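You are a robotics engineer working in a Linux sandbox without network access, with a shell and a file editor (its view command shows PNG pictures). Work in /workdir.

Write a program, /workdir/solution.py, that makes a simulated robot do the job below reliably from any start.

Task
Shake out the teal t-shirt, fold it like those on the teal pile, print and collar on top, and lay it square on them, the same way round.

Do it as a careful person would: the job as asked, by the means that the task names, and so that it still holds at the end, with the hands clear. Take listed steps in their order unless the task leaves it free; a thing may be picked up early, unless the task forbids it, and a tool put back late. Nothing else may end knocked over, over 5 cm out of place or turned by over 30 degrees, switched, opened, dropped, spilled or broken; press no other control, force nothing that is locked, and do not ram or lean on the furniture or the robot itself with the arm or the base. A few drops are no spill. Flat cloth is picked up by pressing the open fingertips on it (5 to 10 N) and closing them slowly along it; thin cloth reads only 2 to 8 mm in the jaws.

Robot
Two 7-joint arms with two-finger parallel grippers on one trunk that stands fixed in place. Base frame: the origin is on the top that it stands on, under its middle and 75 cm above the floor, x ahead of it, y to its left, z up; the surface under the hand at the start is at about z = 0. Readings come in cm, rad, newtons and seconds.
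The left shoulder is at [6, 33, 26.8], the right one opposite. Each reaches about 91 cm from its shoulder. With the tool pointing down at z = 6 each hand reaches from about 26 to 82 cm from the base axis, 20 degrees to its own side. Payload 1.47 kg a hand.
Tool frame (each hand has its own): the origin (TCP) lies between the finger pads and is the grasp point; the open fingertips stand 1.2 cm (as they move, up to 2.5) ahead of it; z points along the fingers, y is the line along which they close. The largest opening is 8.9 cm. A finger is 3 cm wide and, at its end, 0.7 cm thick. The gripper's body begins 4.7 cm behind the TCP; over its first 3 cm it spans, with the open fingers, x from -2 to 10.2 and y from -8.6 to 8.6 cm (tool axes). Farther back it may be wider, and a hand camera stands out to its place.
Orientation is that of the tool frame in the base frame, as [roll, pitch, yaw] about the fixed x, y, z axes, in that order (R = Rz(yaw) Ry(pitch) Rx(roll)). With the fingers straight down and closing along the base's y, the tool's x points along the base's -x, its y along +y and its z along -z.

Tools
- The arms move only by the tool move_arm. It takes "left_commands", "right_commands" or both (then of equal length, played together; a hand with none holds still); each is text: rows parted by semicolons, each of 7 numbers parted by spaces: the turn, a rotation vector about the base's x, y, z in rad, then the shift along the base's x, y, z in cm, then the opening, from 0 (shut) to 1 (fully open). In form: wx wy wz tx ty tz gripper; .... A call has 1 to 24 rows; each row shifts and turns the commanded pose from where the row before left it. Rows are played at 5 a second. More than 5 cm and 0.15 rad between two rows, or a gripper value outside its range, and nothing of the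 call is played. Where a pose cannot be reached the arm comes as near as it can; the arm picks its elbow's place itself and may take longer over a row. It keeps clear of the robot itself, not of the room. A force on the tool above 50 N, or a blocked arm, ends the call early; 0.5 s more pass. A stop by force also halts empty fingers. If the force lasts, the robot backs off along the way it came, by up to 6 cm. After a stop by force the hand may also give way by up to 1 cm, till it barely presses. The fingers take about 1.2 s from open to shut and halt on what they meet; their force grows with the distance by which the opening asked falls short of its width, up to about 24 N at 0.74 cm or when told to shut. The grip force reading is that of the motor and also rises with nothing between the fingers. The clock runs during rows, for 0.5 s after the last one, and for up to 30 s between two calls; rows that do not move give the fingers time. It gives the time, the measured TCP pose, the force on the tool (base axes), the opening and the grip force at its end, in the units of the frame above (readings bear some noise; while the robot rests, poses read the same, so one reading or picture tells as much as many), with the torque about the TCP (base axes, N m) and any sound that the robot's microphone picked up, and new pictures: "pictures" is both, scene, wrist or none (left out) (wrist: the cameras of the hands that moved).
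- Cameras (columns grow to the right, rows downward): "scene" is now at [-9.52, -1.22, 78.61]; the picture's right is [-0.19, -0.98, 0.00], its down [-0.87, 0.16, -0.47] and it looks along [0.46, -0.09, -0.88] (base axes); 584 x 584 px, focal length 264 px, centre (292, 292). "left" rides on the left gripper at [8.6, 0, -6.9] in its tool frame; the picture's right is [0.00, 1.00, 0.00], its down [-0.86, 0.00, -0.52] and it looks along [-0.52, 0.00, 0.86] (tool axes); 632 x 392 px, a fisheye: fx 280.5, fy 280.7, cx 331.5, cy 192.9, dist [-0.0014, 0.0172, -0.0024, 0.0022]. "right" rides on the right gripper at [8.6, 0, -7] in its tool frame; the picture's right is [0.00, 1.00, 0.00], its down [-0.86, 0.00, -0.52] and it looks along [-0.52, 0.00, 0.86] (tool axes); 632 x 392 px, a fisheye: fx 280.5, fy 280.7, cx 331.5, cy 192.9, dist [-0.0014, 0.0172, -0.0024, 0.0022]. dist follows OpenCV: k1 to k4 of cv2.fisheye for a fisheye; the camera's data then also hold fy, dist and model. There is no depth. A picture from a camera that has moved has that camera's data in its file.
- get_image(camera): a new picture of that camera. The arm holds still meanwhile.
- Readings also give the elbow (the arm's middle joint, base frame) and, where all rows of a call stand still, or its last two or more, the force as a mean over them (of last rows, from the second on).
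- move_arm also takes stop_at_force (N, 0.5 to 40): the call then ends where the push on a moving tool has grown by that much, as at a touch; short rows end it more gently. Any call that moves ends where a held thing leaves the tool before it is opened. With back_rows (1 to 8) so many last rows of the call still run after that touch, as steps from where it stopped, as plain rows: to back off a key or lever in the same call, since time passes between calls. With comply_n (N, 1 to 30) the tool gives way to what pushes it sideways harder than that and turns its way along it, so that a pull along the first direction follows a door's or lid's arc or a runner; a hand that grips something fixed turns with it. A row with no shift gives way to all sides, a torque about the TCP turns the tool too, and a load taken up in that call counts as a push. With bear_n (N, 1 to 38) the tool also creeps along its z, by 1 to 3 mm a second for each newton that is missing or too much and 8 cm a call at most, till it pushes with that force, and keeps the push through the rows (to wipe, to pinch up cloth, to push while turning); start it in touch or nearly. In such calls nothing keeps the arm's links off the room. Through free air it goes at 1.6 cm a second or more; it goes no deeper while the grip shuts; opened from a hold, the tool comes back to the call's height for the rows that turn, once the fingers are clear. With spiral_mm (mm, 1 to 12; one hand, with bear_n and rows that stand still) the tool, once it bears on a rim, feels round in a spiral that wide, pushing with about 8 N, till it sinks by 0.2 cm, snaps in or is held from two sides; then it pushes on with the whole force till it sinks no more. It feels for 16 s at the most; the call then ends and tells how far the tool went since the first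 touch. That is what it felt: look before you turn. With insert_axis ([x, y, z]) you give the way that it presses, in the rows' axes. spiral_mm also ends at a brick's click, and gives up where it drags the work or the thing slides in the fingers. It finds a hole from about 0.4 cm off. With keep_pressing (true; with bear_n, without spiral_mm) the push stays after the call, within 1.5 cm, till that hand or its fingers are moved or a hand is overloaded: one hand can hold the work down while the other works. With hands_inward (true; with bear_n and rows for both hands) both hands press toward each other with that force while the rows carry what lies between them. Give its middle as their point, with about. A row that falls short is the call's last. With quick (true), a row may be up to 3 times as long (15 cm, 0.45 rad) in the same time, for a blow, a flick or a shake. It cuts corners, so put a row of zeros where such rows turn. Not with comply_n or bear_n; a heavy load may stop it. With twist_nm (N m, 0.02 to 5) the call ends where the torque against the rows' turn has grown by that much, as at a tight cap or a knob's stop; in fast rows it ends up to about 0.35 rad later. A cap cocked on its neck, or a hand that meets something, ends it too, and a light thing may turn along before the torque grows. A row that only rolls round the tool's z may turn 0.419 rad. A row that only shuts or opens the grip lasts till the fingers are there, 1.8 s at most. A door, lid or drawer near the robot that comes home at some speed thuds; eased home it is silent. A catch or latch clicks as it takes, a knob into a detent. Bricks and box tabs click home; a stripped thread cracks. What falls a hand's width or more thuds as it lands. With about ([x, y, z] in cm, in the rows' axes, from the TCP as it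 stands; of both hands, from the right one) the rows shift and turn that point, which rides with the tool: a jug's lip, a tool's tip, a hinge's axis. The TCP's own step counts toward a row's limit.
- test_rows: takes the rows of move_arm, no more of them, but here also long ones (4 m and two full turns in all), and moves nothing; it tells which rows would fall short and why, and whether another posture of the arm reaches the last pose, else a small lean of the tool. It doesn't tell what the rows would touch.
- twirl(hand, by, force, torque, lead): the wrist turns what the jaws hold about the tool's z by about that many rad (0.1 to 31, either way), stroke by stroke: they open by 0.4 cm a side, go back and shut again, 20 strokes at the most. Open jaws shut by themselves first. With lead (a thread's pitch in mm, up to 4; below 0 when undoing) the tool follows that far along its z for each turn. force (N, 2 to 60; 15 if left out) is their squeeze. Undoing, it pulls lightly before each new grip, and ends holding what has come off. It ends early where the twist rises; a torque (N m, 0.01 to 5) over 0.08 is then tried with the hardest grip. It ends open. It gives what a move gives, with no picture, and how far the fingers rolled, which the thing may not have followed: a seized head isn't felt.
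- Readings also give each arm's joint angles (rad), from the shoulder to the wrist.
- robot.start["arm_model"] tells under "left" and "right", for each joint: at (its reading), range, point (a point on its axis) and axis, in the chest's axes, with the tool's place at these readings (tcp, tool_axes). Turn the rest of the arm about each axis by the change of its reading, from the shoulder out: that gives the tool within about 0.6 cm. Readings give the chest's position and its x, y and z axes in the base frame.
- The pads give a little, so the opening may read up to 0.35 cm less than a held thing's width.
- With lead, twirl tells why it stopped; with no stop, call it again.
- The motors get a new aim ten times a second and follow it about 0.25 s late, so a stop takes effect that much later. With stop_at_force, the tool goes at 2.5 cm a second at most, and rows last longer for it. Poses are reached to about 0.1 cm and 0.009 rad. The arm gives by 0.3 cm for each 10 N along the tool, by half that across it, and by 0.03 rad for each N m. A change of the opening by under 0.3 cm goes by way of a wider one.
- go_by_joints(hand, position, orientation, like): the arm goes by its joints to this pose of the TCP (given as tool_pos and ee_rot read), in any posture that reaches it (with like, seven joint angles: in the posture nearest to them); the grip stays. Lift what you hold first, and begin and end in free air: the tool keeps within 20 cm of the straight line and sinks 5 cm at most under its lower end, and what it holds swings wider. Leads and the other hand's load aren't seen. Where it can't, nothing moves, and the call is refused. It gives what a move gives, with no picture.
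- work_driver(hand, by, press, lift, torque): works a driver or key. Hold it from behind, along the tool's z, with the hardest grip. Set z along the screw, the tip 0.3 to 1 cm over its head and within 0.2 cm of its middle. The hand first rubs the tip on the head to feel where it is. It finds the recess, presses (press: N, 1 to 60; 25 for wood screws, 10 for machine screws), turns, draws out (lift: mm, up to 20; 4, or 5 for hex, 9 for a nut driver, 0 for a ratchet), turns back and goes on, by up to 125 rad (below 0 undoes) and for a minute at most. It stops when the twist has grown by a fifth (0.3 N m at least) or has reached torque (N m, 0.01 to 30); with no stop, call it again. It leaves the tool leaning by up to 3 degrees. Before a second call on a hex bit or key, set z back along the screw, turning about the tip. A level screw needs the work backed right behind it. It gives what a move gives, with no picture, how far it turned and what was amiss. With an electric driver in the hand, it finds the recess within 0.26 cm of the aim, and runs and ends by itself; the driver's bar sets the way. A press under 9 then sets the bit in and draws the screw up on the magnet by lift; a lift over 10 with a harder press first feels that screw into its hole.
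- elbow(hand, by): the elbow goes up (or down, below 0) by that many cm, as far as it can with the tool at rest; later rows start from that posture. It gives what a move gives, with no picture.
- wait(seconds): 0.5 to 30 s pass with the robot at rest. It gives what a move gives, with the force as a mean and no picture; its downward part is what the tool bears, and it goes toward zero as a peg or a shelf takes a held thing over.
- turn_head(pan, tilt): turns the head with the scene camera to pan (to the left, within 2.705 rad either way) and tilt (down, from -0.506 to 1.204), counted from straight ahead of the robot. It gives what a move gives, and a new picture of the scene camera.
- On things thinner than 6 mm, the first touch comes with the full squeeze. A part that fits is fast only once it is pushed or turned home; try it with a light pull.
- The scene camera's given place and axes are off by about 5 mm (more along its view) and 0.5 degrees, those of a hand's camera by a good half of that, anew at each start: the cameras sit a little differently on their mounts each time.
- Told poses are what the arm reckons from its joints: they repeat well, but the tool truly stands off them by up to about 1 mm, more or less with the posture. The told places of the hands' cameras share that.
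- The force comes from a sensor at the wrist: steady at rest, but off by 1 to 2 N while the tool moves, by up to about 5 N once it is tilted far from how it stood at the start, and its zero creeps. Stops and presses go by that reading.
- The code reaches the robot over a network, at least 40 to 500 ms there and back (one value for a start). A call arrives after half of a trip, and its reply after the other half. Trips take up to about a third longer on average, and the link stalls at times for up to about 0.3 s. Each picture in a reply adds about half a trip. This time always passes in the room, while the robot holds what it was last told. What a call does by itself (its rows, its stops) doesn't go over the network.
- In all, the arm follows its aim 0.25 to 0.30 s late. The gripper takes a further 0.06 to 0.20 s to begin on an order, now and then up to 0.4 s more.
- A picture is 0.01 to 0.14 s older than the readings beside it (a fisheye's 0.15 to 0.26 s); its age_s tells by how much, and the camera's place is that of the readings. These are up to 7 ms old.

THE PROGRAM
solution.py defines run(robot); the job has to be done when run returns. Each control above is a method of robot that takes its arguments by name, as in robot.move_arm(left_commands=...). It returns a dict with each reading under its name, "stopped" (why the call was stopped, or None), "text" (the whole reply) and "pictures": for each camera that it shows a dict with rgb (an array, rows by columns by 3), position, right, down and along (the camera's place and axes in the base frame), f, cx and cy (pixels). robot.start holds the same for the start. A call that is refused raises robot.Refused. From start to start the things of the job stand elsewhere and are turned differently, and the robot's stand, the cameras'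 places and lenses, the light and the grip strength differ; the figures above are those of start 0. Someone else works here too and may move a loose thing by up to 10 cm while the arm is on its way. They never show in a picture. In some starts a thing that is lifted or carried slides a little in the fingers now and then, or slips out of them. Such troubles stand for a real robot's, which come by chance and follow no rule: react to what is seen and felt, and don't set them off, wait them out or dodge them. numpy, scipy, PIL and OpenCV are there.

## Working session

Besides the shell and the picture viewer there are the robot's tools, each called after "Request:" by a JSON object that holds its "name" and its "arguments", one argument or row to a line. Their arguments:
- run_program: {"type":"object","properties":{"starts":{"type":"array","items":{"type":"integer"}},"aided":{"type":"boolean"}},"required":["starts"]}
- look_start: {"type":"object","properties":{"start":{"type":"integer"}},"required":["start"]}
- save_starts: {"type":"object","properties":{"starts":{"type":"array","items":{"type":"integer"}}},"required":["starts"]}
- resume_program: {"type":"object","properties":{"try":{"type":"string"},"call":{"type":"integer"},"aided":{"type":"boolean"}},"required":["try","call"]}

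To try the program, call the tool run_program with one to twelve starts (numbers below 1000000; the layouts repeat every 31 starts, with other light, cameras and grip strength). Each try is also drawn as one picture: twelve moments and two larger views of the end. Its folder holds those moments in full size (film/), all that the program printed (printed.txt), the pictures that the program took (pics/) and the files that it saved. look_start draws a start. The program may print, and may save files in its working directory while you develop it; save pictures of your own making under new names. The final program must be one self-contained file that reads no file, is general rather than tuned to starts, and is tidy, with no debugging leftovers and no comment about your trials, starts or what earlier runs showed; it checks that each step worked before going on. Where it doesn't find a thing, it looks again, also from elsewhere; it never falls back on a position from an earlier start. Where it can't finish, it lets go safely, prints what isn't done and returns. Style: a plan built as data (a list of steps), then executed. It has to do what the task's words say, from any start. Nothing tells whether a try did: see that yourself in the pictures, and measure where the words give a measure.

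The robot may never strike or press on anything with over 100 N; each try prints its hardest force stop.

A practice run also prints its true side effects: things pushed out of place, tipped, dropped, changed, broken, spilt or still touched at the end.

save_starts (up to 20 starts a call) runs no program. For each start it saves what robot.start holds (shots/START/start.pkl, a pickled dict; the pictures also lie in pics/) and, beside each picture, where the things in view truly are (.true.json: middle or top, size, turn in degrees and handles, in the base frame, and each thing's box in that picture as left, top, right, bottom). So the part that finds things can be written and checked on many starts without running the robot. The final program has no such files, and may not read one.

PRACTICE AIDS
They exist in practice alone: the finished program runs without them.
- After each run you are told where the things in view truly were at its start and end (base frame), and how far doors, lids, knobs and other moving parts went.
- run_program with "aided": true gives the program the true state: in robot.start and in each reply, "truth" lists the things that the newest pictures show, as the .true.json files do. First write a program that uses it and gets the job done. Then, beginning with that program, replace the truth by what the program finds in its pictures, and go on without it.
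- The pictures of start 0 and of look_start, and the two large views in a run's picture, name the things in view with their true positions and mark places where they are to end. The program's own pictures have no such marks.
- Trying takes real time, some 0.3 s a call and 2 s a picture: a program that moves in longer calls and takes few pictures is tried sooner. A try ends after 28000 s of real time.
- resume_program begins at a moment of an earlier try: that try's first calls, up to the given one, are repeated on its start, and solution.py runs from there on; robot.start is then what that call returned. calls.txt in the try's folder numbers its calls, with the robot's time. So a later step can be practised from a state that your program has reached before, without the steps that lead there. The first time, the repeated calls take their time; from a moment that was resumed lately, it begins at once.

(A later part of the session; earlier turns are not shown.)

```bash
cd /workdir; cat dev/src/a_base.py dev/src/b_find.py dev/src/c_arms.py; cat dev/src/z_dev.py; cat dev/v4.py dev/src/v4.py 2>/dev/null; cat dev/mk2.sh
```

```text
"""Shake out the teal t-shirt, fold it and lay it on the teal pile.

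The shirt is never turned over. It is shaken out by one side and spread print up, then lifted by its
far fold line and laid down to and fro, which folds both sides under. The strip is lifted across its
middle, which halves it, and is laid on the pile collar first. Lengths are in cm, angles in degrees.
"""
import math
from contextlib import suppress
from typing import Callable, NamedTuple

import cv2
import numpy as np
from scipy.ndimage import gaussian_filter1d
from scipy.spatial.transform import Rotation

HANDS = ("left", "right")
SIDE = {"left": 1, "right": -1}
SHOULDERS = {"left": np.array([6.0, 33.0]), "right": np.array([6.0, -33.0])}
TABLE_EDGE = 60


class Trouble(Exception):
    """A step did not work; the message tells what was seen or felt."""


# ---------------------------------------------------------------- plane geometry

def unit(v):
    return np.asarray(v, float) / np.linalg.norm(v)


def perp(v):
    return np.array([-v[1], v[0]])


def heading(v):
    return math.degrees(math.atan2(v[1], v[0]))


def way(angle):
    return np.array([math.cos(math.radians(angle)), math.sin(math.radians(angle))])


def nearest_angle(angle, to, period=180):
    return to + (angle - to + period / 2) % period - period / 2


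def distance(a, b):
    return np.linalg.norm(np.subtract(a, b), axis=-1)


def fit_line(points):
    """A point and the direction of the line through most of the points."""
    for _ in range(4):
        middle = points.mean(0)
        along = np.linalg.svd(points - middle, full_matrices=False)[2][0]
        miss = np.abs((points - middle) @ perp(along))
        points = points[miss <= max(0.25, 2 * np.median(miss))]
    return points.mean(0), along


# ---------------------------------------------------------------- pictures

MAP_FRONT, MAP_LEFT, MAP_SCALE = 66, 66, 6
MAP_SHAPE = (66 * MAP_SCALE, 156 * MAP_SCALE)
SPACING = 0.25      # between the points of an outline
CLOTH_Z = 0.4       # height at which the edge of cloth on the table is seen
TEAL = 0.06         # least excess of green over red in the cloth's colour


def to_table(cells):
    return np.array([MAP_FRONT, MAP_LEFT]) - (np.asarray(cells, float)[..., ::-1] + 0.5) / MAP_SCALE


def to_cells(points):
    return ((np.array([MAP_FRONT, MAP_LEFT]) - points) * MAP_SCALE - 0.5)[..., ::-1]


def project(picture, points):
    offset = points - np.asarray(picture["position"])
    x, y, z = (offset @ np.asarray(picture[axis]) for axis in ("right", "down", "along"))
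    if picture.get("model") == "fisheye":
        radius = np.hypot(x, y) + 1e-9
        angle = np.arctan2(radius, z)
        scale = angle * np.polyval([*picture["dist"][::-1], 1], angle ** 2) / radius
    else:
        scale = 1 / np.maximum(z, 1e-3)
    return (picture["cx"] + picture["f"] * x * scale,
            picture["cy"] + picture.get("fy", picture["f"]) * y * scale)


def top_view(picture, z):
    """The picture redrawn as a map of the level plane at height z."""
    cells = np.indices(MAP_SHAPE)[::-1].transpose(1, 2, 0)
    columns, rows = project(picture, np.dstack([to_table(cells), np.full(MAP_SHAPE, z)]))
    view = cv2.remap(picture["rgb"], columns.astype(np.float32), rows.astype(np.float32), cv2.INTER_CUBIC)
    return cv2.GaussianBlur(view.astype(np.float32), (0, 0), 0.8)


def excess(view, more, less):
    return (view[..., more] - view[..., less]) / (view[..., more] + view[..., less] + 12)


def square(size):
    return np.ones((round(size * MAP_SCALE) | 1,) * 2, np.uint8)


def filled(polygon):
    return cv2.fillPoly(np.zeros(MAP_SHAPE, np.uint8), [np.round(to_cells(polygon)).astype(np.int32)], 1)


def teal_mask(view):
    return cv2.morphologyEx((excess(view, 1, 0) > TEAL).astype(np.uint8), cv2.MORPH_OPEN, square(0.5))


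def outlines(mask, least_area=150):
    """Evenly spaced, anticlockwise outlines of the mask's patches, the largest first."""
    found = []
    contours = cv2.findContours(mask, cv2.RETR_EXTERNAL, cv2.CHAIN_APPROX_NONE)[0]
    for contour in sorted(contours, key=cv2.contourArea, reverse=True):
        if cv2.contourArea(contour) < least_area * MAP_SCALE ** 2:
            break
        points = gaussian_filter1d(to_table(contour[:, 0]), 1.2, axis=0, mode="wrap")
        if cv2.contourArea(points.astype(np.float32), oriented=True) < 0:
            points = points[::-1]
        points = np.vstack([points, points[:1]])
        run_length = np.r_[0, np.cumsum(distance(points[1:], points[:-1]))]
        even = np.arange(0, run_length[-1], SPACING)
        found.append(np.stack([np.interp(even, run_length, points[:, k]) for k in (0, 1)], 1))
    return found


def normals(outline):
    along = np.roll(outline, -6, 0) - np.roll(outline, 6, 0)
    return np.stack([along[:, 1], -along[:, 0]], 1) / (np.linalg.norm(along, axis=1, keepdims=True) + 1e-9)


def sharp_turns(outline, span, least):
    """Indices where the outline, seen over span points to each side, has a peak of convex turning."""
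    before, after = outline - np.roll(outline, span, 0), np.roll(outline, -span, 0) - outline
    turn = np.degrees(np.arctan2(before[:, 0] * after[:, 1] - before[:, 1] * after[:, 0], (before * after).sum(1)))
    peak = np.max([np.roll(turn, k) for k in range(2 - span, span - 1)], 0)
    return np.flatnonzero((turn > least) & (turn == peak))


def shows_print(picture, outline, z=CLOTH_Z):
    """Whether a large patch of the yellow print lies inside the outline."""
    view, hull = top_view(picture, z), cv2.convexHull(outline.astype(np.float32))[:, 0]
    inside = cv2.erode(filled(hull), square(3)) > 0
    cloth = np.median(view[inside & (excess(view, 1, 0) > TEAL)], axis=0)
    yellow = inside & (view[..., 0] > 1.6 * cloth[0]) & (view[..., 1] > cloth[1]) & (excess(view, 1, 2) > 0.2)
    return bool(outlines(cv2.dilate(yellow.astype(np.uint8), square(1.1)), 25))


# ---------------------------------------------------------------- the pile

FOLDED_WIDTH, FOLDED_LENGTH, PILE_TOP = 26.6, 34.4, 3.9


class Pile(NamedTuple):
    fold: np.ndarray    # middle of the edge opposite the collar
    along: np.ndarray   # direction from the collar to that edge

    @property
    def middle(self):
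        return self.fold - self.along * FOLDED_LENGTH / 2

    def corners(self, margin=0.0):
        along, across = self.along * (FOLDED_LENGTH / 2 + margin), perp(self.along) * (FOLDED_WIDTH / 2 + margin)
        return self.middle + np.array([along + across, across - along, -along - across, along - across])

    def hides(self, picture):
        """The part of the table's map that the pile covers in this picture."""
        camera, corners = np.asarray(picture["position"]), self.corners(2.0)
        top = camera[:2] + (corners - camera[:2]) * camera[2] / (camera[2] - PILE_TOP)
        return filled(cv2.convexHull(np.vstack([corners, top]).astype(np.float32))[:, 0])


def spot_pile(picture):
    """Where the pile roughly is: a teal rectangle of a folded shirt's size with the print on it."""
    view = top_view(picture, PILE_TOP)
    teal = cv2.morphologyEx(teal_mask(view), cv2.MORPH_CLOSE, square(2.5)).astype(np.float32)
    yellow = teal * (excess(view, 0, 2) > 0.2)

    def mean(layer, width, length):
        return cv2.blur(layer, (round(width * MAP_SCALE), round(length * MAP_SCALE)), borderType=cv2.BORDER_CONSTANT)

    inside, with_rim = mean(teal, FOLDED_WIDTH, FOLDED_LENGTH), mean(teal, FOLDED_WIDTH + 8, FOLDED_LENGTH + 8)
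    score = 2 * inside - 1.4 * with_rim + mean(yellow, 20, 24)
    cell = np.unravel_index(np.argmax(score), MAP_SHAPE)
    if inside[cell] < 0.6:
        raise Trouble("no teal pile in view")
    return Pile(to_table(cell[::-1]) + (FOLDED_LENGTH / 2, 0), np.array([1.0, 0.0]))


def measure_pile(picture):
    """The pile's exact place and turn, from a picture taken above it."""
    rough = spot_pile(picture)
    edge = np.vstack(outlines(teal_mask(top_view(picture, PILE_TOP)) & filled(rough.corners(5.0)), 50))
    facing, (s, t) = normals(edge), (edge - rough.fold).T
    front = edge[(facing[:, 0] > 0.9) & (np.abs(s) < 4) & (np.abs(t) < FOLDED_WIDTH / 2 - 2)]
    if len(front) * SPACING < 12:
        raise Trouble("the pile's folded edge does not show")
    point, across = fit_line(front)
    directions, middles = [-perp(across * np.sign(across[1]))], []
    for side in (-1, 1):
        flank = edge[(side * facing[:, 1] > 0.9) & (np.abs(s + 14) < 11) & (np.abs(side * t - FOLDED_WIDTH / 2) < 4)]
        if len(flank) * SPACING > 10:
            on_flank, along = fit_line(flank)
            directions.append(along * np.sign(along[0]))
            middles.append(on_flank - side * perp(directions[-1]) * FOLDED_WIDTH / 2)
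    if not middles:
        raise Trouble("the pile's sides do not show")
    middle, along = np.mean(middles, 0), unit(np.sum(directions, 0))
    return Pile(middle + along * ((point - middle) @ along), along)


# ---------------------------------------------------------------- the shirt

NECK_WIDTH, NECK_DIP, SEAM_SLOPE, SHIRT_LENGTH = 14.8, 1.7, 22, 68


class Neck(NamedTuple):
    outline: np.ndarray
    tips: dict          # index of a collar tip in the outline, by the way (-1, 1) in which its seam runs on

    @property
    def middle(self):
        return self.outline[list(self.tips.values())].mean(0)

    def shoulder(self, side, along):
        """The point so far along a shoulder seam, and the direction that leads into the cloth."""
        def seam(length):
            return self.outline[(self.tips[side] + side * round(length / SPACING)) % len(self.outline)]
        return seam(along), side * perp(unit(seam(along + 1) - seam(max(along - 5, 1))))


def shirt_outline(picture, pile):
    found = outlines(teal_mask(top_view(picture, CLOTH_Z)) & (1 - pile.hides(picture)), 80)
    if not found:
        raise Trouble("no teal t-shirt in view")
    return found[0]


def find_neck(outline):
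    """The shallow hollow between two tips from which the shoulder seams slope away."""
    count, tips, found = len(outline), sharp_turns(outline, 8, 22), []
    for first, second in ((i, j) for i in tips for j in tips if 11 <= (j - i) % count * SPACING <= 19.5):
        hollow = outline[(first + np.arange((second - first) % count + 1)) % count] - outline[first]
        width, across = np.linalg.norm(hollow[-1]), unit(hollow[-1])
        wanted = NECK_DIP * (1 - np.abs(2 * hollow @ across / width - 1) ** 2.5)
        misfit = ((width - NECK_WIDTH) / 1.5) ** 2 + np.mean((hollow @ perp(across) - wanted) ** 2) / 0.25
        for tip, side in ((first, -1), (second, 1)):
            seam = outline[(tip + side * np.arange(4, 28)) % count] - outline[tip]
            slope = np.degrees(np.arctan2(seam @ perp(across), side * seam @ across))
            misfit += min(np.mean((slope - SEAM_SLOPE) ** 2) / 15 ** 2, 4)
        found.append((misfit, first, second))
    if not found or min(found)[0] > 10:
        raise Trouble("the collar does not show")
    return Neck(outline, {-1: min(found)[1], 1: min(found)[2]})


def square_corners(outline):
    """Right-angled corners with straight sides, each with the direction that leads into the cloth."""
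    found = []
    for index in sharp_turns(outline, 10, 45):
        sides, bend = [], 0
        for side in (-1, 1):
            points = outline[(index + side * np.arange(4, 28)) % len(outline)]
            middle, along = fit_line(points)
            sides.append(along * np.sign(along @ (middle - outline[index])))
            bend = max(bend, np.abs((points - middle) @ perp(along)).max())
        if abs(sides[0] @ sides[1]) < 0.3 and bend < 0.6:
            found.append((outline[index], unit(sides[0] + sides[1])))
    return found


def find_hem(outline, neck):
    """The far end of the straight edge well to the left of the collar, and its direction away from the robot."""
    edge = outline[(normals(outline)[:, 1] > 0.9) & (outline[:, 1] > neck.middle[1] + SHIRT_LENGTH - 10)]
    if len(edge) * SPACING < 20:
        raise Trouble("the hem does not lie straight")
    point, across = fit_line(edge)
    across = across * np.sign(across[0])
    beside_hem = outline[np.abs((outline - point) @ perp(across)) < 6]
    return point + across * np.percentile((beside_hem - point) @ across, 95), across


def find_hem_corner(outline, neck):
    """The hem's far corner, or where the hem leaves the table, and the direction that leads into the cloth."""
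    corners = [corner for corner in square_corners(outline) if distance(corner[0], neck.middle) > 40]
    if outline[outline[:, 1] > neck.middle[1] + SHIRT_LENGTH - 10, 0].max(initial=0) > TABLE_EDGE - 1:
        end, across = find_hem(outline, neck)
        corners.append((end, -unit(across + perp(across))))
    if not corners:
        raise Trouble("no corner of the hem shows")
    return max(corners, key=lambda corner: corner[0].sum())


def find_end(outline, side):
    """The cloth's outermost point to the left (1) or right (-1), and the direction that leads into the cloth."""
    index = np.argmax(side * outline[:, 1])
    around = np.take(normals(outline), index + np.arange(-16, 17), axis=0, mode="wrap")
    return outline[index], -unit(around.sum(0))


def still_there(picture, outline, spot):
    """Whether the stretch of the outline near the spot is the edge of flat or raised cloth in this picture, too."""
    near = np.argsort(distance(outline, spot))[:round(16 / SPACING)]
    cells = [np.round(to_cells(outline[near] + side * 1.3 * normals(outline)[near])).astype(int) for side in (-1, 1)]
    for z in (CLOTH_Z, 1.5, 2.6):
        view = top_view(picture, z)
        inner, outer = (view[tuple(np.clip(c[:, ::-1], 0, np.subtract(MAP_SHAPE, 1)).T)] for c in cells)
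        cloth_outside = excess(outer, 1, 0) > TEAL
        table_inside = (excess(inner, 1, 0) < TEAL / 2) & (inner.sum(1) > 0.6 * np.percentile(outer.sum(1), 80))
        if np.mean(cloth_outside | table_inside) < 0.35:
            return True
    return False


class Strip(NamedTuple):
    """The shirt with both sides folded under."""
    outline: np.ndarray
    collar: np.ndarray      # between the collar's tips
    along: np.ndarray       # from the collar to the hem
    length: float

    def edges(self, station):
        """The points of the far and of the near edge so far below the collar."""
        s, t = (self.outline - self.collar) @ self.along, (self.outline - self.collar) @ perp(self.along)
        level, base = t[np.abs(s - station) < 1.5], self.collar + self.along * station
        if not (level < 0).any() or not (level > 0).any():
            raise Trouble("the shirt is not one straight strip")
        return tuple(base + perp(self.along) * np.median(level[side * level > 0]) for side in (-1, 1))


def find_strip(outline):
    middle, along = outline.mean(0), np.linalg.svd(outline - outline.mean(0), full_matrices=False)[2][0]
    along = along * np.sign(along[1])
    for _ in range(2):
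        s, t = (outline - middle) @ along, (outline - middle) @ perp(along)
        stations = np.arange(s.min() + 8, s.max() - 4, 2.0)
        centres = [(level.min() + level.max()) / 2 for level in (t[np.abs(s - station) < 1] for station in stations)]
        slope, offset = np.polyfit(stations, centres, 1)
        middle, along = middle + perp(along) * offset, unit(along + perp(along) * slope)
    s, t = (outline - middle) @ along, (outline - middle) @ perp(along)
    collar = np.mean([outline[side * t > 3][np.argmin(s[side * t > 3])] for side in (-1, 1)], 0)
    hem = np.median(s[s > s.max() - 3])
    return Strip(outline, collar, along, hem - (collar - middle) @ along)


# ---------------------------------------------------------------- the arms

FINGERS_DOWN = Rotation.from_matrix([[-1, 0, 0], [0, 1, 0], [0, 0, -1]])
FINGERTIP = 2.5                     # how far the shut fingertips stand ahead of the TCP
ONE_LAYER, TWO_LAYERS = 0.12, 0.52  # least openings that the jaws read on a pinch of so much cloth


class Pose(NamedTuple):
    """An aim for a hand: its TCP, its yaw, how far the fingers lean toward x and y, and the opening."""
    x: float
    y: float
    z: float
    yaw: float = 90.0
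    lean_x: float = 0.0
    lean_y: float = 0.0
    grip: float = 0.0

    @property
    def place(self):
        return np.array(self[:3])

    @property
    def turn(self):
        lean = Rotation.from_rotvec(np.radians([self.lean_y, -self.lean_x, 0]))
        return lean * Rotation.from_euler("z", self.yaw, degrees=True) * FINGERS_DOWN

    def but(self, **changes):
        return self._replace(**changes)

    def shifted(self, x=0.0, y=0.0, z=0.0):
        return self._replace(x=self.x + x, y=self.y + y, z=self.z + z)

    def by_fingertips(self):
        """The aim that puts the fingertips where this one puts the TCP."""
        return self.shifted(*self.turn.apply([0, 0, -FINGERTIP]))


def bearing(hand, pose):
    return heading(pose.place[:2] - SHOULDERS[hand])


class Arms:
    def __init__(self, robot):
        self.robot, self.reading, self.aim = robot, robot.start, {}
        self.least_width = {}   # for each hand that holds cloth
        for hand in HANDS:
            self.aim[hand] = Pose(*self.place(hand), grip=1.0)

    def place(self, hand):
        return np.array(self.reading[hand + "_tool_pos"], float)

    def turn(self, hand):
        return Rotation.from_euler("xyz", self.reading[hand + "_ee_rot"])

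    def look(self, camera):
        return self.robot.get_image(camera=camera)["pictures"][camera]

    def holds(self, hand):
        return hand in self.least_width and self.reading[hand + "_width"] >= ONE_LAYER

    def check_hold(self):
        for hand, least in self.least_width.items():
            if self.reading[hand + "_width"] < least:
                raise Trouble(f"the {hand} hand " + ("holds too little cloth" if self.holds(hand) else "is empty"))

    def rows(self, hand, path):
        """The rows that lead from where the hand is along the path."""
        places = [self.place(hand), *(pose.place for pose in path)]
        turns = [self.turn(hand), *(pose.turn for pose in path)]
        return [np.r_[(turns[k + 1] * turns[k].inv()).as_rotvec(), places[k + 1] - places[k], pose.grip]
                for k, pose in enumerate(path)]

    def send(self, paths, **options):
        rows = {hand: self.rows(hand, path) for hand, path in paths.items()}
        limit = 3 if options.get("quick") else 1
        parts = math.ceil(max(max(np.linalg.norm(r[0][:3]) / 0.147, np.linalg.norm(r[0][3:6]) / 4.9) / limit
                              for r in rows.values()) + 1e-9)
        for hand, (first, *rest) in rows.items():
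            steps = [np.r_[first[:6] / parts, first[6]]] * parts + rest
            options[hand + "_commands"] = "; ".join(" ".join(f"{v:.4f}" for v in row) for row in steps)
        self.reading = self.robot.move_arm(**options)
        for hand, path in paths.items():
            self.aim[hand] = min(path, key=lambda pose: distance(pose.place, self.place(hand))) \
                if self.reading["stopped"] else path[-1]

    def play(self, paths, **options):
        """Follows equally long paths, and goes on once after a stop that left no load on the hands."""
        resumed = False
        while count := len(next(iter(paths.values()))):
            size = math.ceil(count / math.ceil(count / 22))
            self.send({hand: path[:size] for hand, path in paths.items()}, **options)
            self.check_hold()
            if stop := self.reading["stopped"]:
                if resumed or "blocked" in stop or any(np.linalg.norm(self.reading[h + "_force"]) > 12 for h in paths):
                    raise Trouble(stop)
                resumed, size = True, min(path.index(self.aim[hand]) for hand, path in paths.items())
            else:
                for hand in paths:
                    if distance(self.place(hand), self.aim[hand].place) > 3:
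                        raise Trouble(f"the {hand} hand fell short of its aim")
            paths = {hand: path[size:] for hand, path in paths.items()}

    def go(self, *waypoints, step=4.5):
        """Moves straight from waypoint to waypoint; each is a pose for the left hand, the right one, or both."""
        hands = [hand for hand in HANDS if any(hand in waypoint for waypoint in waypoints)]
        now, paths = {hand: np.array(self.aim[hand]) for hand in hands}, {hand: [] for hand in hands}
        for waypoint in waypoints:
            goal = {hand: np.array(waypoint.get(hand, now[hand])) for hand in hands}
            count = max(1, *(math.ceil(max(distance(goal[h][:3], now[h][:3]) / step,
                                           distance(goal[h][3:6], now[h][3:6]) / 7.2)) for h in hands))
            for hand in hands:
                paths[hand] += [Pose(*row) for row in np.linspace(now[hand], goal[hand], count + 1)[1:]]
            now = goal
        self.play(paths)

    def swing(self, poses):
        """Goes by the joints, elbow up and with the wrist wound so that the later turns stay in its range."""
        waiting = list(poses)
        for _ in range(2 * len(poses)):
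            hand = waiting.pop(0)
            pose = poses[hand]
            shoulder, wrist = -SIDE[hand] * np.radians(bearing(hand, pose) + np.array([0, 180 - pose.yaw]))
            like = [float(shoulder), -0.3, 0, 2.1, 0, 1.3, float(wrist)]
            try:
                self.reading = self.robot.go_by_joints(hand=hand, position=pose.place.tolist(), like=like,
                                                       orientation=pose.turn.as_euler("xyz").tolist())
                self.aim[hand] = pose.but(grip=self.aim[hand].grip)
            except self.robot.Refused:
                waiting.append(hand)
            if not waiting:
                return
        raise Trouble(f"the {waiting[0]} hand cannot get above the shirt")

    def keep_elbows_up(self):
        """Raises an elbow that has sagged backward or outward, where the room is."""
        for hand in HANDS:
            x, y, z = self.reading[hand + "_elbow"]
            if z < 55 and (x < -3 or abs(y) > 50):
                try:
                    self.reading = self.robot.elbow(hand=hand, by=min(56.5 - z, 12))
                except self.robot.Refused:
                    pass

    def pinch(self, hands, force, least_width):
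        """Presses the open fingertips on the cloth and shuts them along it."""
        self.send({hand: [self.aim[hand]] * 3 + [self.aim[hand].but(grip=0.0)] for hand in hands}, bear_n=force)
        for hand in hands:
            self.aim[hand] = Pose(*self.place(hand), *self.aim[hand][3:6])
            self.least_width[hand] = least_width
        self.check_hold()

    def let_go(self, grip=0.45, hands=HANDS):
        for hand in hands:
            self.least_width.pop(hand, None)
        self.go({hand: self.aim[hand].but(grip=max(grip, self.aim[hand].grip)) for hand in hands})




# ================= development wrapper =================
import time as _time, sys as _sys, traceback as _tb, json as _json
_print=print; _LOG=open('log.txt','w')
def print(*a,**k): _print(*a,file=_LOG,flush=True)
np.set_printoptions(precision=1, suppress=True, linewidth=200)
class _Enough(Exception): pass
class _Proxy:
    def __init__(s,r): s._r=r; s.start=r.start; s.Refused=r.Refused; s.t0=_time.time(); s.n=0; s.t=0; s.hook=None
    def __getattr__(s,name):
        f=getattr(s._r,name)
        def call(**kw):
            fr=_sys._getframe(); names=[]
            while fr: names.append(fr.f_code.co_name); fr=fr.f_back
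            tag=next((n for n in names if n in _STEPS),'?')
            if s.hook: s.hook(tag,name,kw)
            try: L=f(**kw)
            except s.Refused as e: print('REFUSED',tag,name,e); raise
            s.n+=1; s.t=L.get('time_s',0)
            if name=='get_image': print(f'#{s.n} {tag} look',kw['camera']); return L
            print(f"#{s.n} [{L['time_s']:.1f}/{_time.time()-s.t0:.0f}] {tag} {name if name!='move_arm' else 'pinch' if 'bear_n' in kw else ''}:",*[f"{h[0]}{np.array(L[h+'_tool_pos'])} w{L[h+'_width']:.2f} F{np.array(L[h+'_force'])} e{np.round(L[h+'_elbow']).astype(int)} q7 {L[h+'_joint angles'][6]:.1f}" for h in HANDS],'STOP '+str(L['stopped']) if L.get('stopped') else '')
            for t in L.get('truth') or []:
                if t['name']=='teal t-shirt': print('   truth',_json.dumps({k:v for k,v in t.items() if k not in('name','box')}))
            return L
        return call
_STEPS={st.do.__name__ for st in PLAN+UNTANGLE}|{'back_off'}
_run=run
def _variant(S,proxy): pass
def run(robot):
    S=min(_T,key=lambda s:sum(abs(a-b) for a,b in zip(_T[s],[*robot.start['right_tool_pos'],*robot.start['left_tool_pos']])))
    p=_Proxy(robot); print('layout',S); _variant(S,p)
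    try: _run(p)
    except _Enough: print('enough')
    except Exception: print(_tb.format_exc()); raise
_mp=measure_pile
def measure_pile(pic): r=_mp(pic); print('pile',np.round(r.fold,2).tolist(),round(heading(r.along),2)); return r
_fs=find_strip
def find_strip(o):
    r=_fs(o); print('strip collar',r.collar,'dir %.1f L %.1f'%(heading(r.along),r.length),*['%d:%.1f/%.1f'%(s,*[(e-r.collar)@perp(r.along) for e in r.edges(s)]) for s in (8,20,35,50,63)]); return r
_st=still_there
def still_there(picture,outline,spot):
    r=_st(picture,outline,spot)
    if not r: print('still_there False')
    return r
_fn=find_neck
def find_neck(o):
    r=_fn(o); print('neck',r.middle); return r
def _swap(name,new):
    for steps in (PLAN,UNTANGLE):
        for k,st in enumerate(steps):
            steps[k]=st._replace(do=new if st.do.__name__==name else st.do,again_from=tuple(new if f.__name__==name else f for f in st.again_from))
def _wrap(name,before=None,after=None):
    old=next(st.do for st in PLAN+UNTANGLE if st.do.__name__==name)
    def new(job):
        if before: before(job)
        old(job)
        if after: after(job)
    new.__name__=name; _swap(name,new)
def _variant(S,proxy):
    V=[{},dict(HALF_INSET=5.5),dict(FLAP=11.,ON_SEAM=7.3)][(S-105)%3]
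    globals().update(V); print('variant',' '.join(f'{k[-5:]}={v}' for k,v in V.items()))
    def hook(tag,name,kw):
        if tag in ('draw_out','take_off_pile','back_off'): raise _Enough
    proxy.hook=hook
    def side(job):
        a=job.arms; y=job.pile.middle[1]
        a.go({'right':Pose(38,y-27,15,90,0,25,1)}); a.look('right')
    _wrap('inspect',before=side)
#!/bin/bash
# mk2.sh [variant file | final]
cd /workdir/dev/src
if [ "$1" = final ]; then cat [a-d]_*.py > /workdir/solution.py; else
python3 - > /tmp/tab.py <<'P'
import pickle,glob
T={}
for f in glob.glob('/workdir/shots/*/start.pkl'):
    n=int(f.split('/')[-2])
    if n>=100: p=pickle.load(open(f,'rb')); T[n]=[*p['right_tool_pos'],*p['left_tool_pos']]
print('_T=',T)
P
cat [a-d]_*.py z_dev.py /tmp/tab.py ${1:+../$1} > /workdir/solution.py; fi
python3 -m py_compile /workdir/solution.py
```

Request:
{"name": "run_program", "arguments": {
  "starts": [105,106,107,108,109,110,111,112,113,114,115,116],
  "aided": true
}}

```text
start 105: the program ran to its end; ended at 112 s after 49 calls; force stops 0; side effects: none; picture: runs/019_start105/film.png
truly, at the start (base frame, cm): teal t-shirt middle [27.6, -1.9, 2.1], its own corners (two of the hem, then the upper outer ends) [[20.0, 1.2, 0.2], [31.2, 21.4, 0.2], [48.7, -13.8, 1.8], [11.4, 6.2, 0.3]], the middle of its top edge [25.0, -23.4, 0.2], 40% lying open; folded teal t-shirt middle [36.7, 41.4, 2.9], turned 91.0 degrees; folded teal t-shirt middle [34.9, 40.9, 0.9], turned 89.0 degrees
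truly, at the end (base frame, cm): teal t-shirt middle [38.5, 41.3, 5.2], its own corners (two of the hem, then the upper outer ends) [[25.8, 34.5, 4.6], [25.1, 44.2, 4.6], [31.5, 43.1, 5.4], [27.9, 39.2, 5.8]], the middle of its top edge [20.5, 42.7, 4.1], 29% lying open; folded teal t-shirt middle [36.7, 41.4, 2.9], turned 91.0 degrees; folded teal t-shirt middle [34.9, 40.9, 0.9], turned 89.0 degrees

start 106: the program ran to its end; ended at 114 s after 49 calls; force stops 0; side effects: none; picture: runs/019_start106/film.png
truly, at the start (base frame, cm): teal t-shirt middle [34.0, -0.6, 2.1], its own corners (two of the hem, then the upper outer ends) [[26.4, 2.7, 0.2], [38.3, 22.5, 0.2], [54.7, -13.2, 1.8], [18.0, 8.0, 0.3]], the middle of its top edge [30.7, -22.0, 0.2], 40% lying open; folded teal t-shirt middle [36.7, 41.4, 2.9], turned 91.0 degrees; folded teal t-shirt middle [34.9, 40.9, 0.9], turned 89.0 degrees
truly, at the end (base frame, cm): teal t-shirt middle [38.0, 41.6, 5.3], its own corners (two of the hem, then the upper outer ends) [[24.2, 33.3, 4.1], [23.4, 44.9, 4.7], [29.4, 42.6, 4.8], [30.4, 47.7, 5.8]], the middle of its top edge [19.8, 42.0, 4.6], 28% lying open; folded teal t-shirt middle [36.7, 41.4, 2.9], turned 91.0 degrees; folded teal t-shirt middle [34.9, 40.9, 0.9], turned 89.0 degrees

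start 107: the program ran to its end; ended at 99 s after 49 calls; force stops 0; side effects: none; picture: runs/019_start107/film.png
truly, at the start (base frame, cm): teal t-shirt middle [29.4, -1.7, 2.1], its own corners (two of the hem, then the upper outer ends) [[21.9, 1.7, 0.2], [33.9, 21.4, 0.2], [50.0, -14.5, 1.8], [13.5, 7.1, 0.3]], the middle of its top edge [25.9, -23.1, 0.2], 40% lying open; folded teal t-shirt middle [36.7, 41.4, 2.9], turned 91.0 degrees; folded teal t-shirt middle [34.9, 40.9, 0.9], turned 89.0 degrees; circuit card middle [26.9, -51.5, 4.0], turned 90.0 degrees
truly, at the end (base frame, cm): teal t-shirt middle [38.0, 42.4, 5.3], its own corners (two of the hem, then the upper outer ends) [[24.9, 38.4, 5.1], [22.6, 46.0, 4.5], [29.2, 40.7, 4.4], [28.6, 44.1, 5.5]], the middle of its top edge [20.0, 43.3, 4.1], 29% lying open; folded teal t-shirt middle [36.7, 41.4, 2.9], turned 91.0 degrees; folded teal t-shirt middle [34.9, 40.9, 0.9], turned 89.0 degrees

start 108: the program ran to its end; ended at 102 s after 49 calls; force stops 0; side effects: none; picture: runs/019_start108/film.png
truly, at the start (base frame, cm): teal t-shirt middle [28.6, -2.1, 2.1], its own corners (two of the hem, then the upper outer ends) [[20.9, 0.9, 0.2], [31.8, 21.2, 0.2], [49.9, -13.7, 1.8], [12.2, 5.7, 0.3]], the middle of its top edge [26.4, -23.7, 0.2], 40% lying open; folded teal t-shirt middle [36.7, 41.4, 2.9], turned 91.0 degrees; folded teal t-shirt middle [34.9, 40.9, 0.9], turned 89.0 degrees; circuit card middle [26.9, -51.5, 4.0], turned 90.0 degrees; microphone capsule middle [19.8, -51.5, 3.4], turned 90.0 degrees
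truly, at the end (base frame, cm): teal t-shirt middle [37.7, 42.1, 5.2], its own corners (two of the hem, then the upper outer ends) [[25.3, 35.1, 4.3], [24.1, 44.6, 4.6], [28.4, 40.1, 5.5], [28.7, 47.5, 5.9]], the middle of its top edge [19.5, 42.9, 4.1], 29% lying open; folded teal t-shirt middle [36.7, 41.4, 2.9], turned 91.0 degrees; folded teal t-shirt middle [34.9, 40.9, 0.9], turned 89.0 degrees

start 109: the program ran to its end; ended at 102 s after 50 calls; force stops 0; side effects: none; picture: runs/019_start109/film.png
truly, at the start (base frame, cm): teal t-shirt middle [31.8, -4.8, 2.1], its own corners (two of the hem, then the upper outer ends) [[23.9, -2.4, 0.2], [33.1, 18.7, 0.2], [54.0, -14.6, 1.8], [14.8, 1.7, 0.3]], the middle of its top edge [31.3, -26.4, 0.2], 40% lying open; folded teal t-shirt middle [36.7, 41.4, 2.9], turned 91.0 degrees; folded teal t-shirt middle [34.9, 40.9, 0.9], turned 89.0 degrees
truly, at the end (base frame, cm): teal t-shirt middle [38.0, 41.6, 5.2], its own corners (two of the hem, then the upper outer ends) [[25.1, 34.5, 4.3], [24.5, 51.0, 5.9], [28.4, 41.9, 5.0], [29.5, 43.6, 6.2]], the middle of its top edge [20.8, 41.9, 4.1], 30% lying open; folded teal t-shirt middle [36.7, 41.4, 2.9], turned 91.0 degrees; folded teal t-shirt middle [34.9, 40.9, 0.9], turned 89.0 degrees

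start 110: the program ran to its end; ended at 117 s after 50 calls; force stops 0; side effects: none; picture: runs/019_start110/film.png
truly, at the start (base frame, cm): teal t-shirt middle [29.7, -3.2, 2.1], its own corners (two of the hem, then the upper outer ends) [[22.0, -0.2, 0.2], [33.0, 20.1, 0.2], [51.0, -14.9, 1.8], [13.3, 4.7, 0.3]], the middle of its top edge [27.4, -24.7, 0.2], 40% lying open; folded teal t-shirt middle [36.6, 41.4, 2.9], turned 91.0 degrees; folded teal t-shirt middle [34.9, 40.9, 0.9], turned 89.0 degrees
truly, at the end (base frame, cm): teal t-shirt middle [38.2, 42.2, 5.3], its own corners (two of the hem, then the upper outer ends) [[24.2, 36.2, 5.2], [22.6, 45.2, 4.7], [30.6, 41.5, 4.4], [29.6, 46.6, 5.3]], the middle of its top edge [20.6, 43.3, 4.1], 28% lying open; folded teal t-shirt middle [36.7, 41.4, 2.9], turned 91.0 degrees; folded teal t-shirt middle [34.9, 40.9, 0.9], turned 89.0 degrees

start 111: the program ran to its end; ended at 115 s after 49 calls; force stops 0; side effects: none; picture: runs/019_start111/film.png
truly, at the start (base frame, cm): teal t-shirt middle [28.8, -7.4, 2.1], its own corners (two of the hem, then the upper outer ends) [[21.5, -3.5, 0.2], [34.9, 15.4, 0.2], [48.5, -21.5, 1.8], [13.5, 2.4, 0.3]], the middle of its top edge [23.9, -28.5, 0.2], 40% lying open; folded teal t-shirt middle [36.7, 36.4, 2.9], turned 91.0 degrees; folded teal t-shirt middle [34.9, 35.9, 0.9], turned 89.0 degrees; circuit card middle [26.9, -56.5, 4.0], turned 90.0 degrees
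truly, at the end (base frame, cm): teal t-shirt middle [37.5, 36.4, 5.1], its own corners (two of the hem, then the upper outer ends) [[23.1, 27.6, 5.3], [22.2, 39.2, 4.3], [28.8, 36.3, 4.7], [28.4, 39.8, 5.6]], the middle of its top edge [20.1, 37.6, 4.1], 29% lying open; folded teal t-shirt middle [36.7, 36.4, 2.9], turned 91.0 degrees; folded teal t-shirt middle [34.9, 35.9, 0.9], turned 89.0 degrees

start 112: the program ran to its end; ended at 103 s after 50 calls; force stops 0; side effects: none; picture: runs/019_start112/film.png
truly, at the start (base frame, cm): teal t-shirt middle [32.0, -1.4, 2.1], its own corners (two of the hem, then the upper outer ends) [[24.5, 2.1, 0.2], [36.8, 21.6, 0.2], [52.4, -14.4, 1.8], [16.2, 7.6, 0.3]], the middle of its top edge [28.3, -22.7, 0.2], 40% lying open; folded teal t-shirt middle [36.7, 41.4, 2.9], turned 91.0 degrees; folded teal t-shirt middle [34.9, 40.9, 0.9], turned 89.0 degrees
truly, at the end (base frame, cm): teal t-shirt middle [37.2, 42.4, 5.3], its own corners (two of the hem, then the upper outer ends) [[23.5, 34.5, 4.1], [23.5, 47.0, 5.1], [29.2, 42.0, 4.7], [29.3, 47.9, 7.1]], the middle of its top edge [19.0, 44.4, 4.1], 28% lying open; folded teal t-shirt middle [36.7, 41.4, 2.9], turned 91.0 degrees; folded teal t-shirt middle [34.9, 40.9, 0.9], turned 89.0 degrees

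start 113: the program ran to its end; ended at 117 s after 50 calls; force stops 0; side effects: none; picture: runs/019_start113/film.png
truly, at the start (base frame, cm): teal t-shirt middle [31.3, -1.1, 2.1], its own corners (two of the hem, then the upper outer ends) [[23.8, 2.4, 0.2], [36.0, 22.0, 0.2], [51.8, -14.0, 1.8], [15.4, 7.7, 0.3]], the middle of its top edge [27.7, -22.5, 0.2], 40% lying open; folded teal t-shirt middle [36.6, 41.4, 2.9], turned 91.0 degrees; folded teal t-shirt middle [34.9, 40.9, 0.9], turned 89.0 degrees
truly, at the end (base frame, cm): teal t-shirt middle [37.1, 41.8, 5.2], its own corners (two of the hem, then the upper outer ends) [[23.3, 34.0, 4.7], [22.0, 45.9, 5.1], [28.4, 39.7, 4.8], [28.0, 45.6, 5.6]], the middle of its top edge [19.2, 43.4, 4.1], 29% lying open; folded teal t-shirt middle [36.7, 41.4, 2.9], turned 91.0 degrees; folded teal t-shirt middle [34.9, 40.9, 0.9], turned 89.0 degrees

start 114: the program ran to its end; ended at 110 s after 49 calls; force stops 0; side effects: none; picture: runs/019_start114/film.png
truly, at the start (base frame, cm): teal t-shirt middle [27.7, -8.9, 2.1], its own corners (two of the hem, then the upper outer ends) [[19.8, -6.4, 0.2], [29.3, 14.6, 0.2], [49.8, -18.9, 1.8], [10.8, -2.2, 0.3]], the middle of its top edge [27.0, -30.5, 0.2], 40% lying open; folded teal t-shirt middle [36.7, 36.4, 2.9], turned 91.0 degrees; folded teal t-shirt middle [34.9, 35.9, 0.9], turned 89.0 degrees
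truly, at the end (base frame, cm): teal t-shirt middle [37.3, 37.2, 5.4], its own corners (two of the hem, then the upper outer ends) [[27.8, 28.5, 4.1], [23.3, 45.4, 4.9], [28.4, 38.1, 4.4], [27.2, 41.3, 6.4]], the middle of its top edge [19.2, 37.5, 4.1], 29% lying open; folded teal t-shirt middle [36.7, 36.4, 2.9], turned 91.0 degrees; folded teal t-shirt middle [34.9, 35.9, 0.9], turned 89.0 degrees

start 115: the program ran to its end; ended at 121 s after 49 calls; force stops 0; side effects: none; picture: runs/019_start115/film.png
truly, at the start (base frame, cm): teal t-shirt middle [28.7, -3.6, 2.1], its own corners (two of the hem, then the upper outer ends) [[21.5, 0.4, 0.2], [34.9, 19.1, 0.2], [48.3, -17.8, 1.8], [13.5, 6.3, 0.3]], the middle of its top edge [23.7, -24.6, 0.2], 40% lying open; folded teal t-shirt middle [36.7, 41.4, 2.9], turned 91.0 degrees; folded teal t-shirt middle [34.9, 40.9, 0.9], turned 89.0 degrees
truly, at the end (base frame, cm): teal t-shirt middle [37.8, 41.8, 5.3], its own corners (two of the hem, then the upper outer ends) [[24.9, 32.2, 4.5], [22.4, 46.9, 4.5], [29.7, 41.0, 4.7], [29.7, 46.7, 6.6]], the middle of its top edge [19.6, 41.9, 4.1], 29% lying open; folded teal t-shirt middle [36.7, 41.4, 2.9], turned 91.0 degrees; folded teal t-shirt middle [34.9, 40.9, 0.9], turned 89.0 degrees

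start 116: the program ran to its end; ended at 111 s after 49 calls; force stops 0; side effects: none; picture: runs/019_start116/film.png
truly, at the start (base frame, cm): teal t-shirt middle [27.9, -1.5, 2.1], its own corners (two of the hem, then the upper outer ends) [[20.3, 1.6, 0.2], [31.4, 21.8, 0.2], [49.1, -13.3, 1.8], [11.6, 6.5, 0.3]], the middle of its top edge [25.4, -23.0, 0.2], 40% lying open; folded teal t-shirt middle [36.7, 41.4, 2.9], turned 91.0 degrees; folded teal t-shirt middle [34.9, 40.9, 0.9], turned 89.0 degrees; circuit card middle [26.9, -51.5, 4.0], turned 90.0 degrees
truly, at the end (base frame, cm): teal t-shirt middle [37.6, 41.5, 5.2], its own corners (two of the hem, then the upper outer ends) [[22.8, 34.3, 4.3], [24.9, 48.2, 6.5], [29.6, 40.2, 5.1], [29.7, 45.1, 5.5]], the middle of its top edge [20.0, 42.5, 4.1], 29% lying open; folded teal t-shirt middle [36.7, 41.4, 2.9], turned 91.0 degrees; folded teal t-shirt middle [34.9, 40.9, 0.9], turned 89.0 degrees
```

```bash
cd /workdir/dev; python3 e12.py 19; cat e12.py
```

```text
105  | 48/40 28/36 | 40/36 36/36 | 80/76 76/76
    collar [ 40.9 -46.3] dir 89.2 L 67.9 8:-12.9/13.2 20:-12.5/13.8 35:-13.0/14.0 50:-13.0/14.2 63:-13.1/13.7 | hemx 45.3 36.9 neck 40.6 top 7.7
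106 INSET=5.5 | 36/43 32/40 | 40/36 36/36 | 85/92 76/76
    collar [ 40.7 -45.4] dir 89.4 L 68.2 8:-12.9/13.2 20:-12.9/13.5 35:-13.2/13.5 50:-13.2/13.5 63:-13.2/13.6 | hemx 46.2 36.2 neck 40.9 top 8.5
107 FLAP=11.0 _SEAM=7.3 | 40/45 32/45 | 40/35 35/35 | 99/80 91/72
    collar [ 41.5 -45.8] dir 89.6 L 68.0 8:-12.8/13.2 20:-12.4/13.9 35:-12.7/14.0 50:-12.9/13.8 63:-12.7/13.9 | hemx 44.9 35.6 neck 41.2 top 7.7
108  | 37/37 31/31 | 37/37 | 75/68 71/65
    collar [ 41.2 -45.1] dir 89.7 L 66.9 8:-12.8/13.0 20:-12.3/13.4 35:-12.9/13.6 50:-12.6/13.2 63:-12.6/13.6 | hemx 46.3 36.8 neck 40.7 top 8.0
109 INSET=5.5 | 41/41 32/36 | 41/41 41/36 36/36 | 76/80 71/71
    collar [ 40.4 -45.4] dir 89.0 L 67.9 8:-13.3/13.1 20:-13.2/13.8 35:-13.5/14.2 50:-13.7/13.9 63:-14.2/14.3 | hemx 46.6 35.4 neck 40.5 top 8.1
110 FLAP=11.0 _SEAM=7.3 | 39/39 31/35 | 47/35 43/35 | 82/82 74/70
    collar [ 41.5 -46.8] dir 89.6 L 69.2 8:-12.8/13.5 20:-12.4/13.9 35:-12.5/14.2 50:-12.7/13.8 63:-12.8/13.5 | hemx 45.6 37.0 neck 40.8 top 7.9
111  | 44/48 40/44 | 44/36 40/36 36/36 | 80/80 72/76
    collar [ 41.1 -51.4] dir 89.9 L 68.0 8:-12.8/12.7 20:-12.6/13.2 35:-12.8/13.3 50:-12.7/13.5 63:-13.3/13.2 | hemx 46.1 37.1 neck 40.6 top 7.3
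112 INSET=5.5 | 36/53 32/48 | 36/36 | 77/65 68/65
    collar [ 40.9 -45.6] dir 89.7 L 67.4 8:-12.8/11.9 20:-12.9/12.8 35:-13.5/13.0 50:-13.7/12.8 63:-13.6/14.0 | hemx 47.0 34.9 neck 40.5 top 7.8
113 FLAP=11.0 _SEAM=7.3 | 37/41 33/37 | 37/44 | 81/70 70/67
    collar [ 41.2 -44.9] dir 89.5 L 68.5 8:-12.7/13.7 20:-12.3/14.1 35:-12.4/14.1 50:-12.7/13.8 63:-12.5/14.5 | hemx 45.5 35.7 neck 40.8 top 8.4
114  | 35/40 28/33 | 40/35 | 68/72 65/72
    collar [ 40.5 -51.2] dir 89.0 L 68.5 8:-13.1/13.0 20:-12.7/13.8 35:-13.1/13.9 50:-13.1/13.6 63:-13.0/13.5 | hemx 45.9 33.9 neck 40.5 top 8.2
115 INSET=5.5 | 36/53 33/26 | 49/43 43/43 43/40 | 73/73 63/73
    collar [ 41.  -45.9] dir 89.5 L 67.8 8:-13.5/12.2 20:-13.2/13.4 35:-13.4/13.7 50:-13.5/13.5 63:-13.2/12.8 | hemx 47.1 37.5 neck 40.4 top 7.8
116 FLAP=11.0 _SEAM=7.3 | 48/39 28/37 | 44/37 39/37 | 71/76 69/71
    collar [ 39.9 -47.1] dir 89.1 L 70.1 8:-13.4/12.9 20:-13.0/13.7 35:-13.3/14.0 50:-13.2/13.8 63:-13.3/13.4 | hemx 46.4 36.5 neck 40.4 top 7.8
import re,glob,json,sys,numpy as np
from vw import *
run=int(sys.argv[1]); ims=[]
np.set_printoptions(precision=1,suppress=True,linewidth=200)
for d in sorted(glob.glob(f'/workdir/runs/{run:03d}_start*'),key=lambda d:int(d.split('start')[1])):
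    s=d.split('start')[1]; log=open(d+'/log.txt').read(); L=log.split('\n')
    var=(re.findall(r'variant (.*)',log) or [''])[0]
    W=[];p=''
    for l in L:
        m=re.match(r'#\d+ \[.*?\] (\S+) .*? w([\d.]+) .*? w([\d.]+)',l)
        if m and float(m[2])<1.2 and float(m[3])<1.2 and ('pinch' in l or m[1] in('spread','fold_sides','halve')):
            w=f'{m[2][2:]}/{m[3][2:]}'
            if 'pinch' in l: W.append('| '+w)
            elif not W[-1].endswith(w): W.append(w)
    f=[i for i,l in enumerate(L) if ' fold_sides :' in l]
    t=json.loads(L[f[3]+1][9:]) if len(f)>3 and 'truth' in L[f[3]+1] else None
    T=[json.loads(l[9:]) for l in L if l.startswith('   truth')]
    print(s,var,*W); print('   ',*[l[6:] for l in L if l.startswith('strip')], *(['| hemx %.1f %.1f neck %.1f'%(t['own_corners'][0][0],t['own_corners'][1][0],t['neck'][0]),'top',T[-1]['top_z']] if t else []))
    for l in L:
        if re.match('Could|Not|REF|Trace',l) or 'STOP' in l: print('    ',l[:200])
    m=re.findall(r'pile \[([\d.]+), ([\d.]+)\]',log)
    if not m: continue
    y=float(m[-1][1])
    best=[f for f in sorted(glob.glob(d+'/pics/*_left.png')) if abs(load(f)['position'][1]-y)<4 and load(f)['position'][2]>40]
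    if len(best)<2: continue
    im=np.ascontiguousarray(bright(topview(load(best[-1]),5.8,box=(14,60,y-20,y+20),res=9.),.6))
    cv2.rectangle(im,(int((20-13.25)*9),int((60-54.3)*9)),(int((20+13.25)*9),int((60-20)*9)),(255,0,0),1)
    ims.append(label(im,f'{s} {var}'))
save('v.jpg',grid(ims,4))
```

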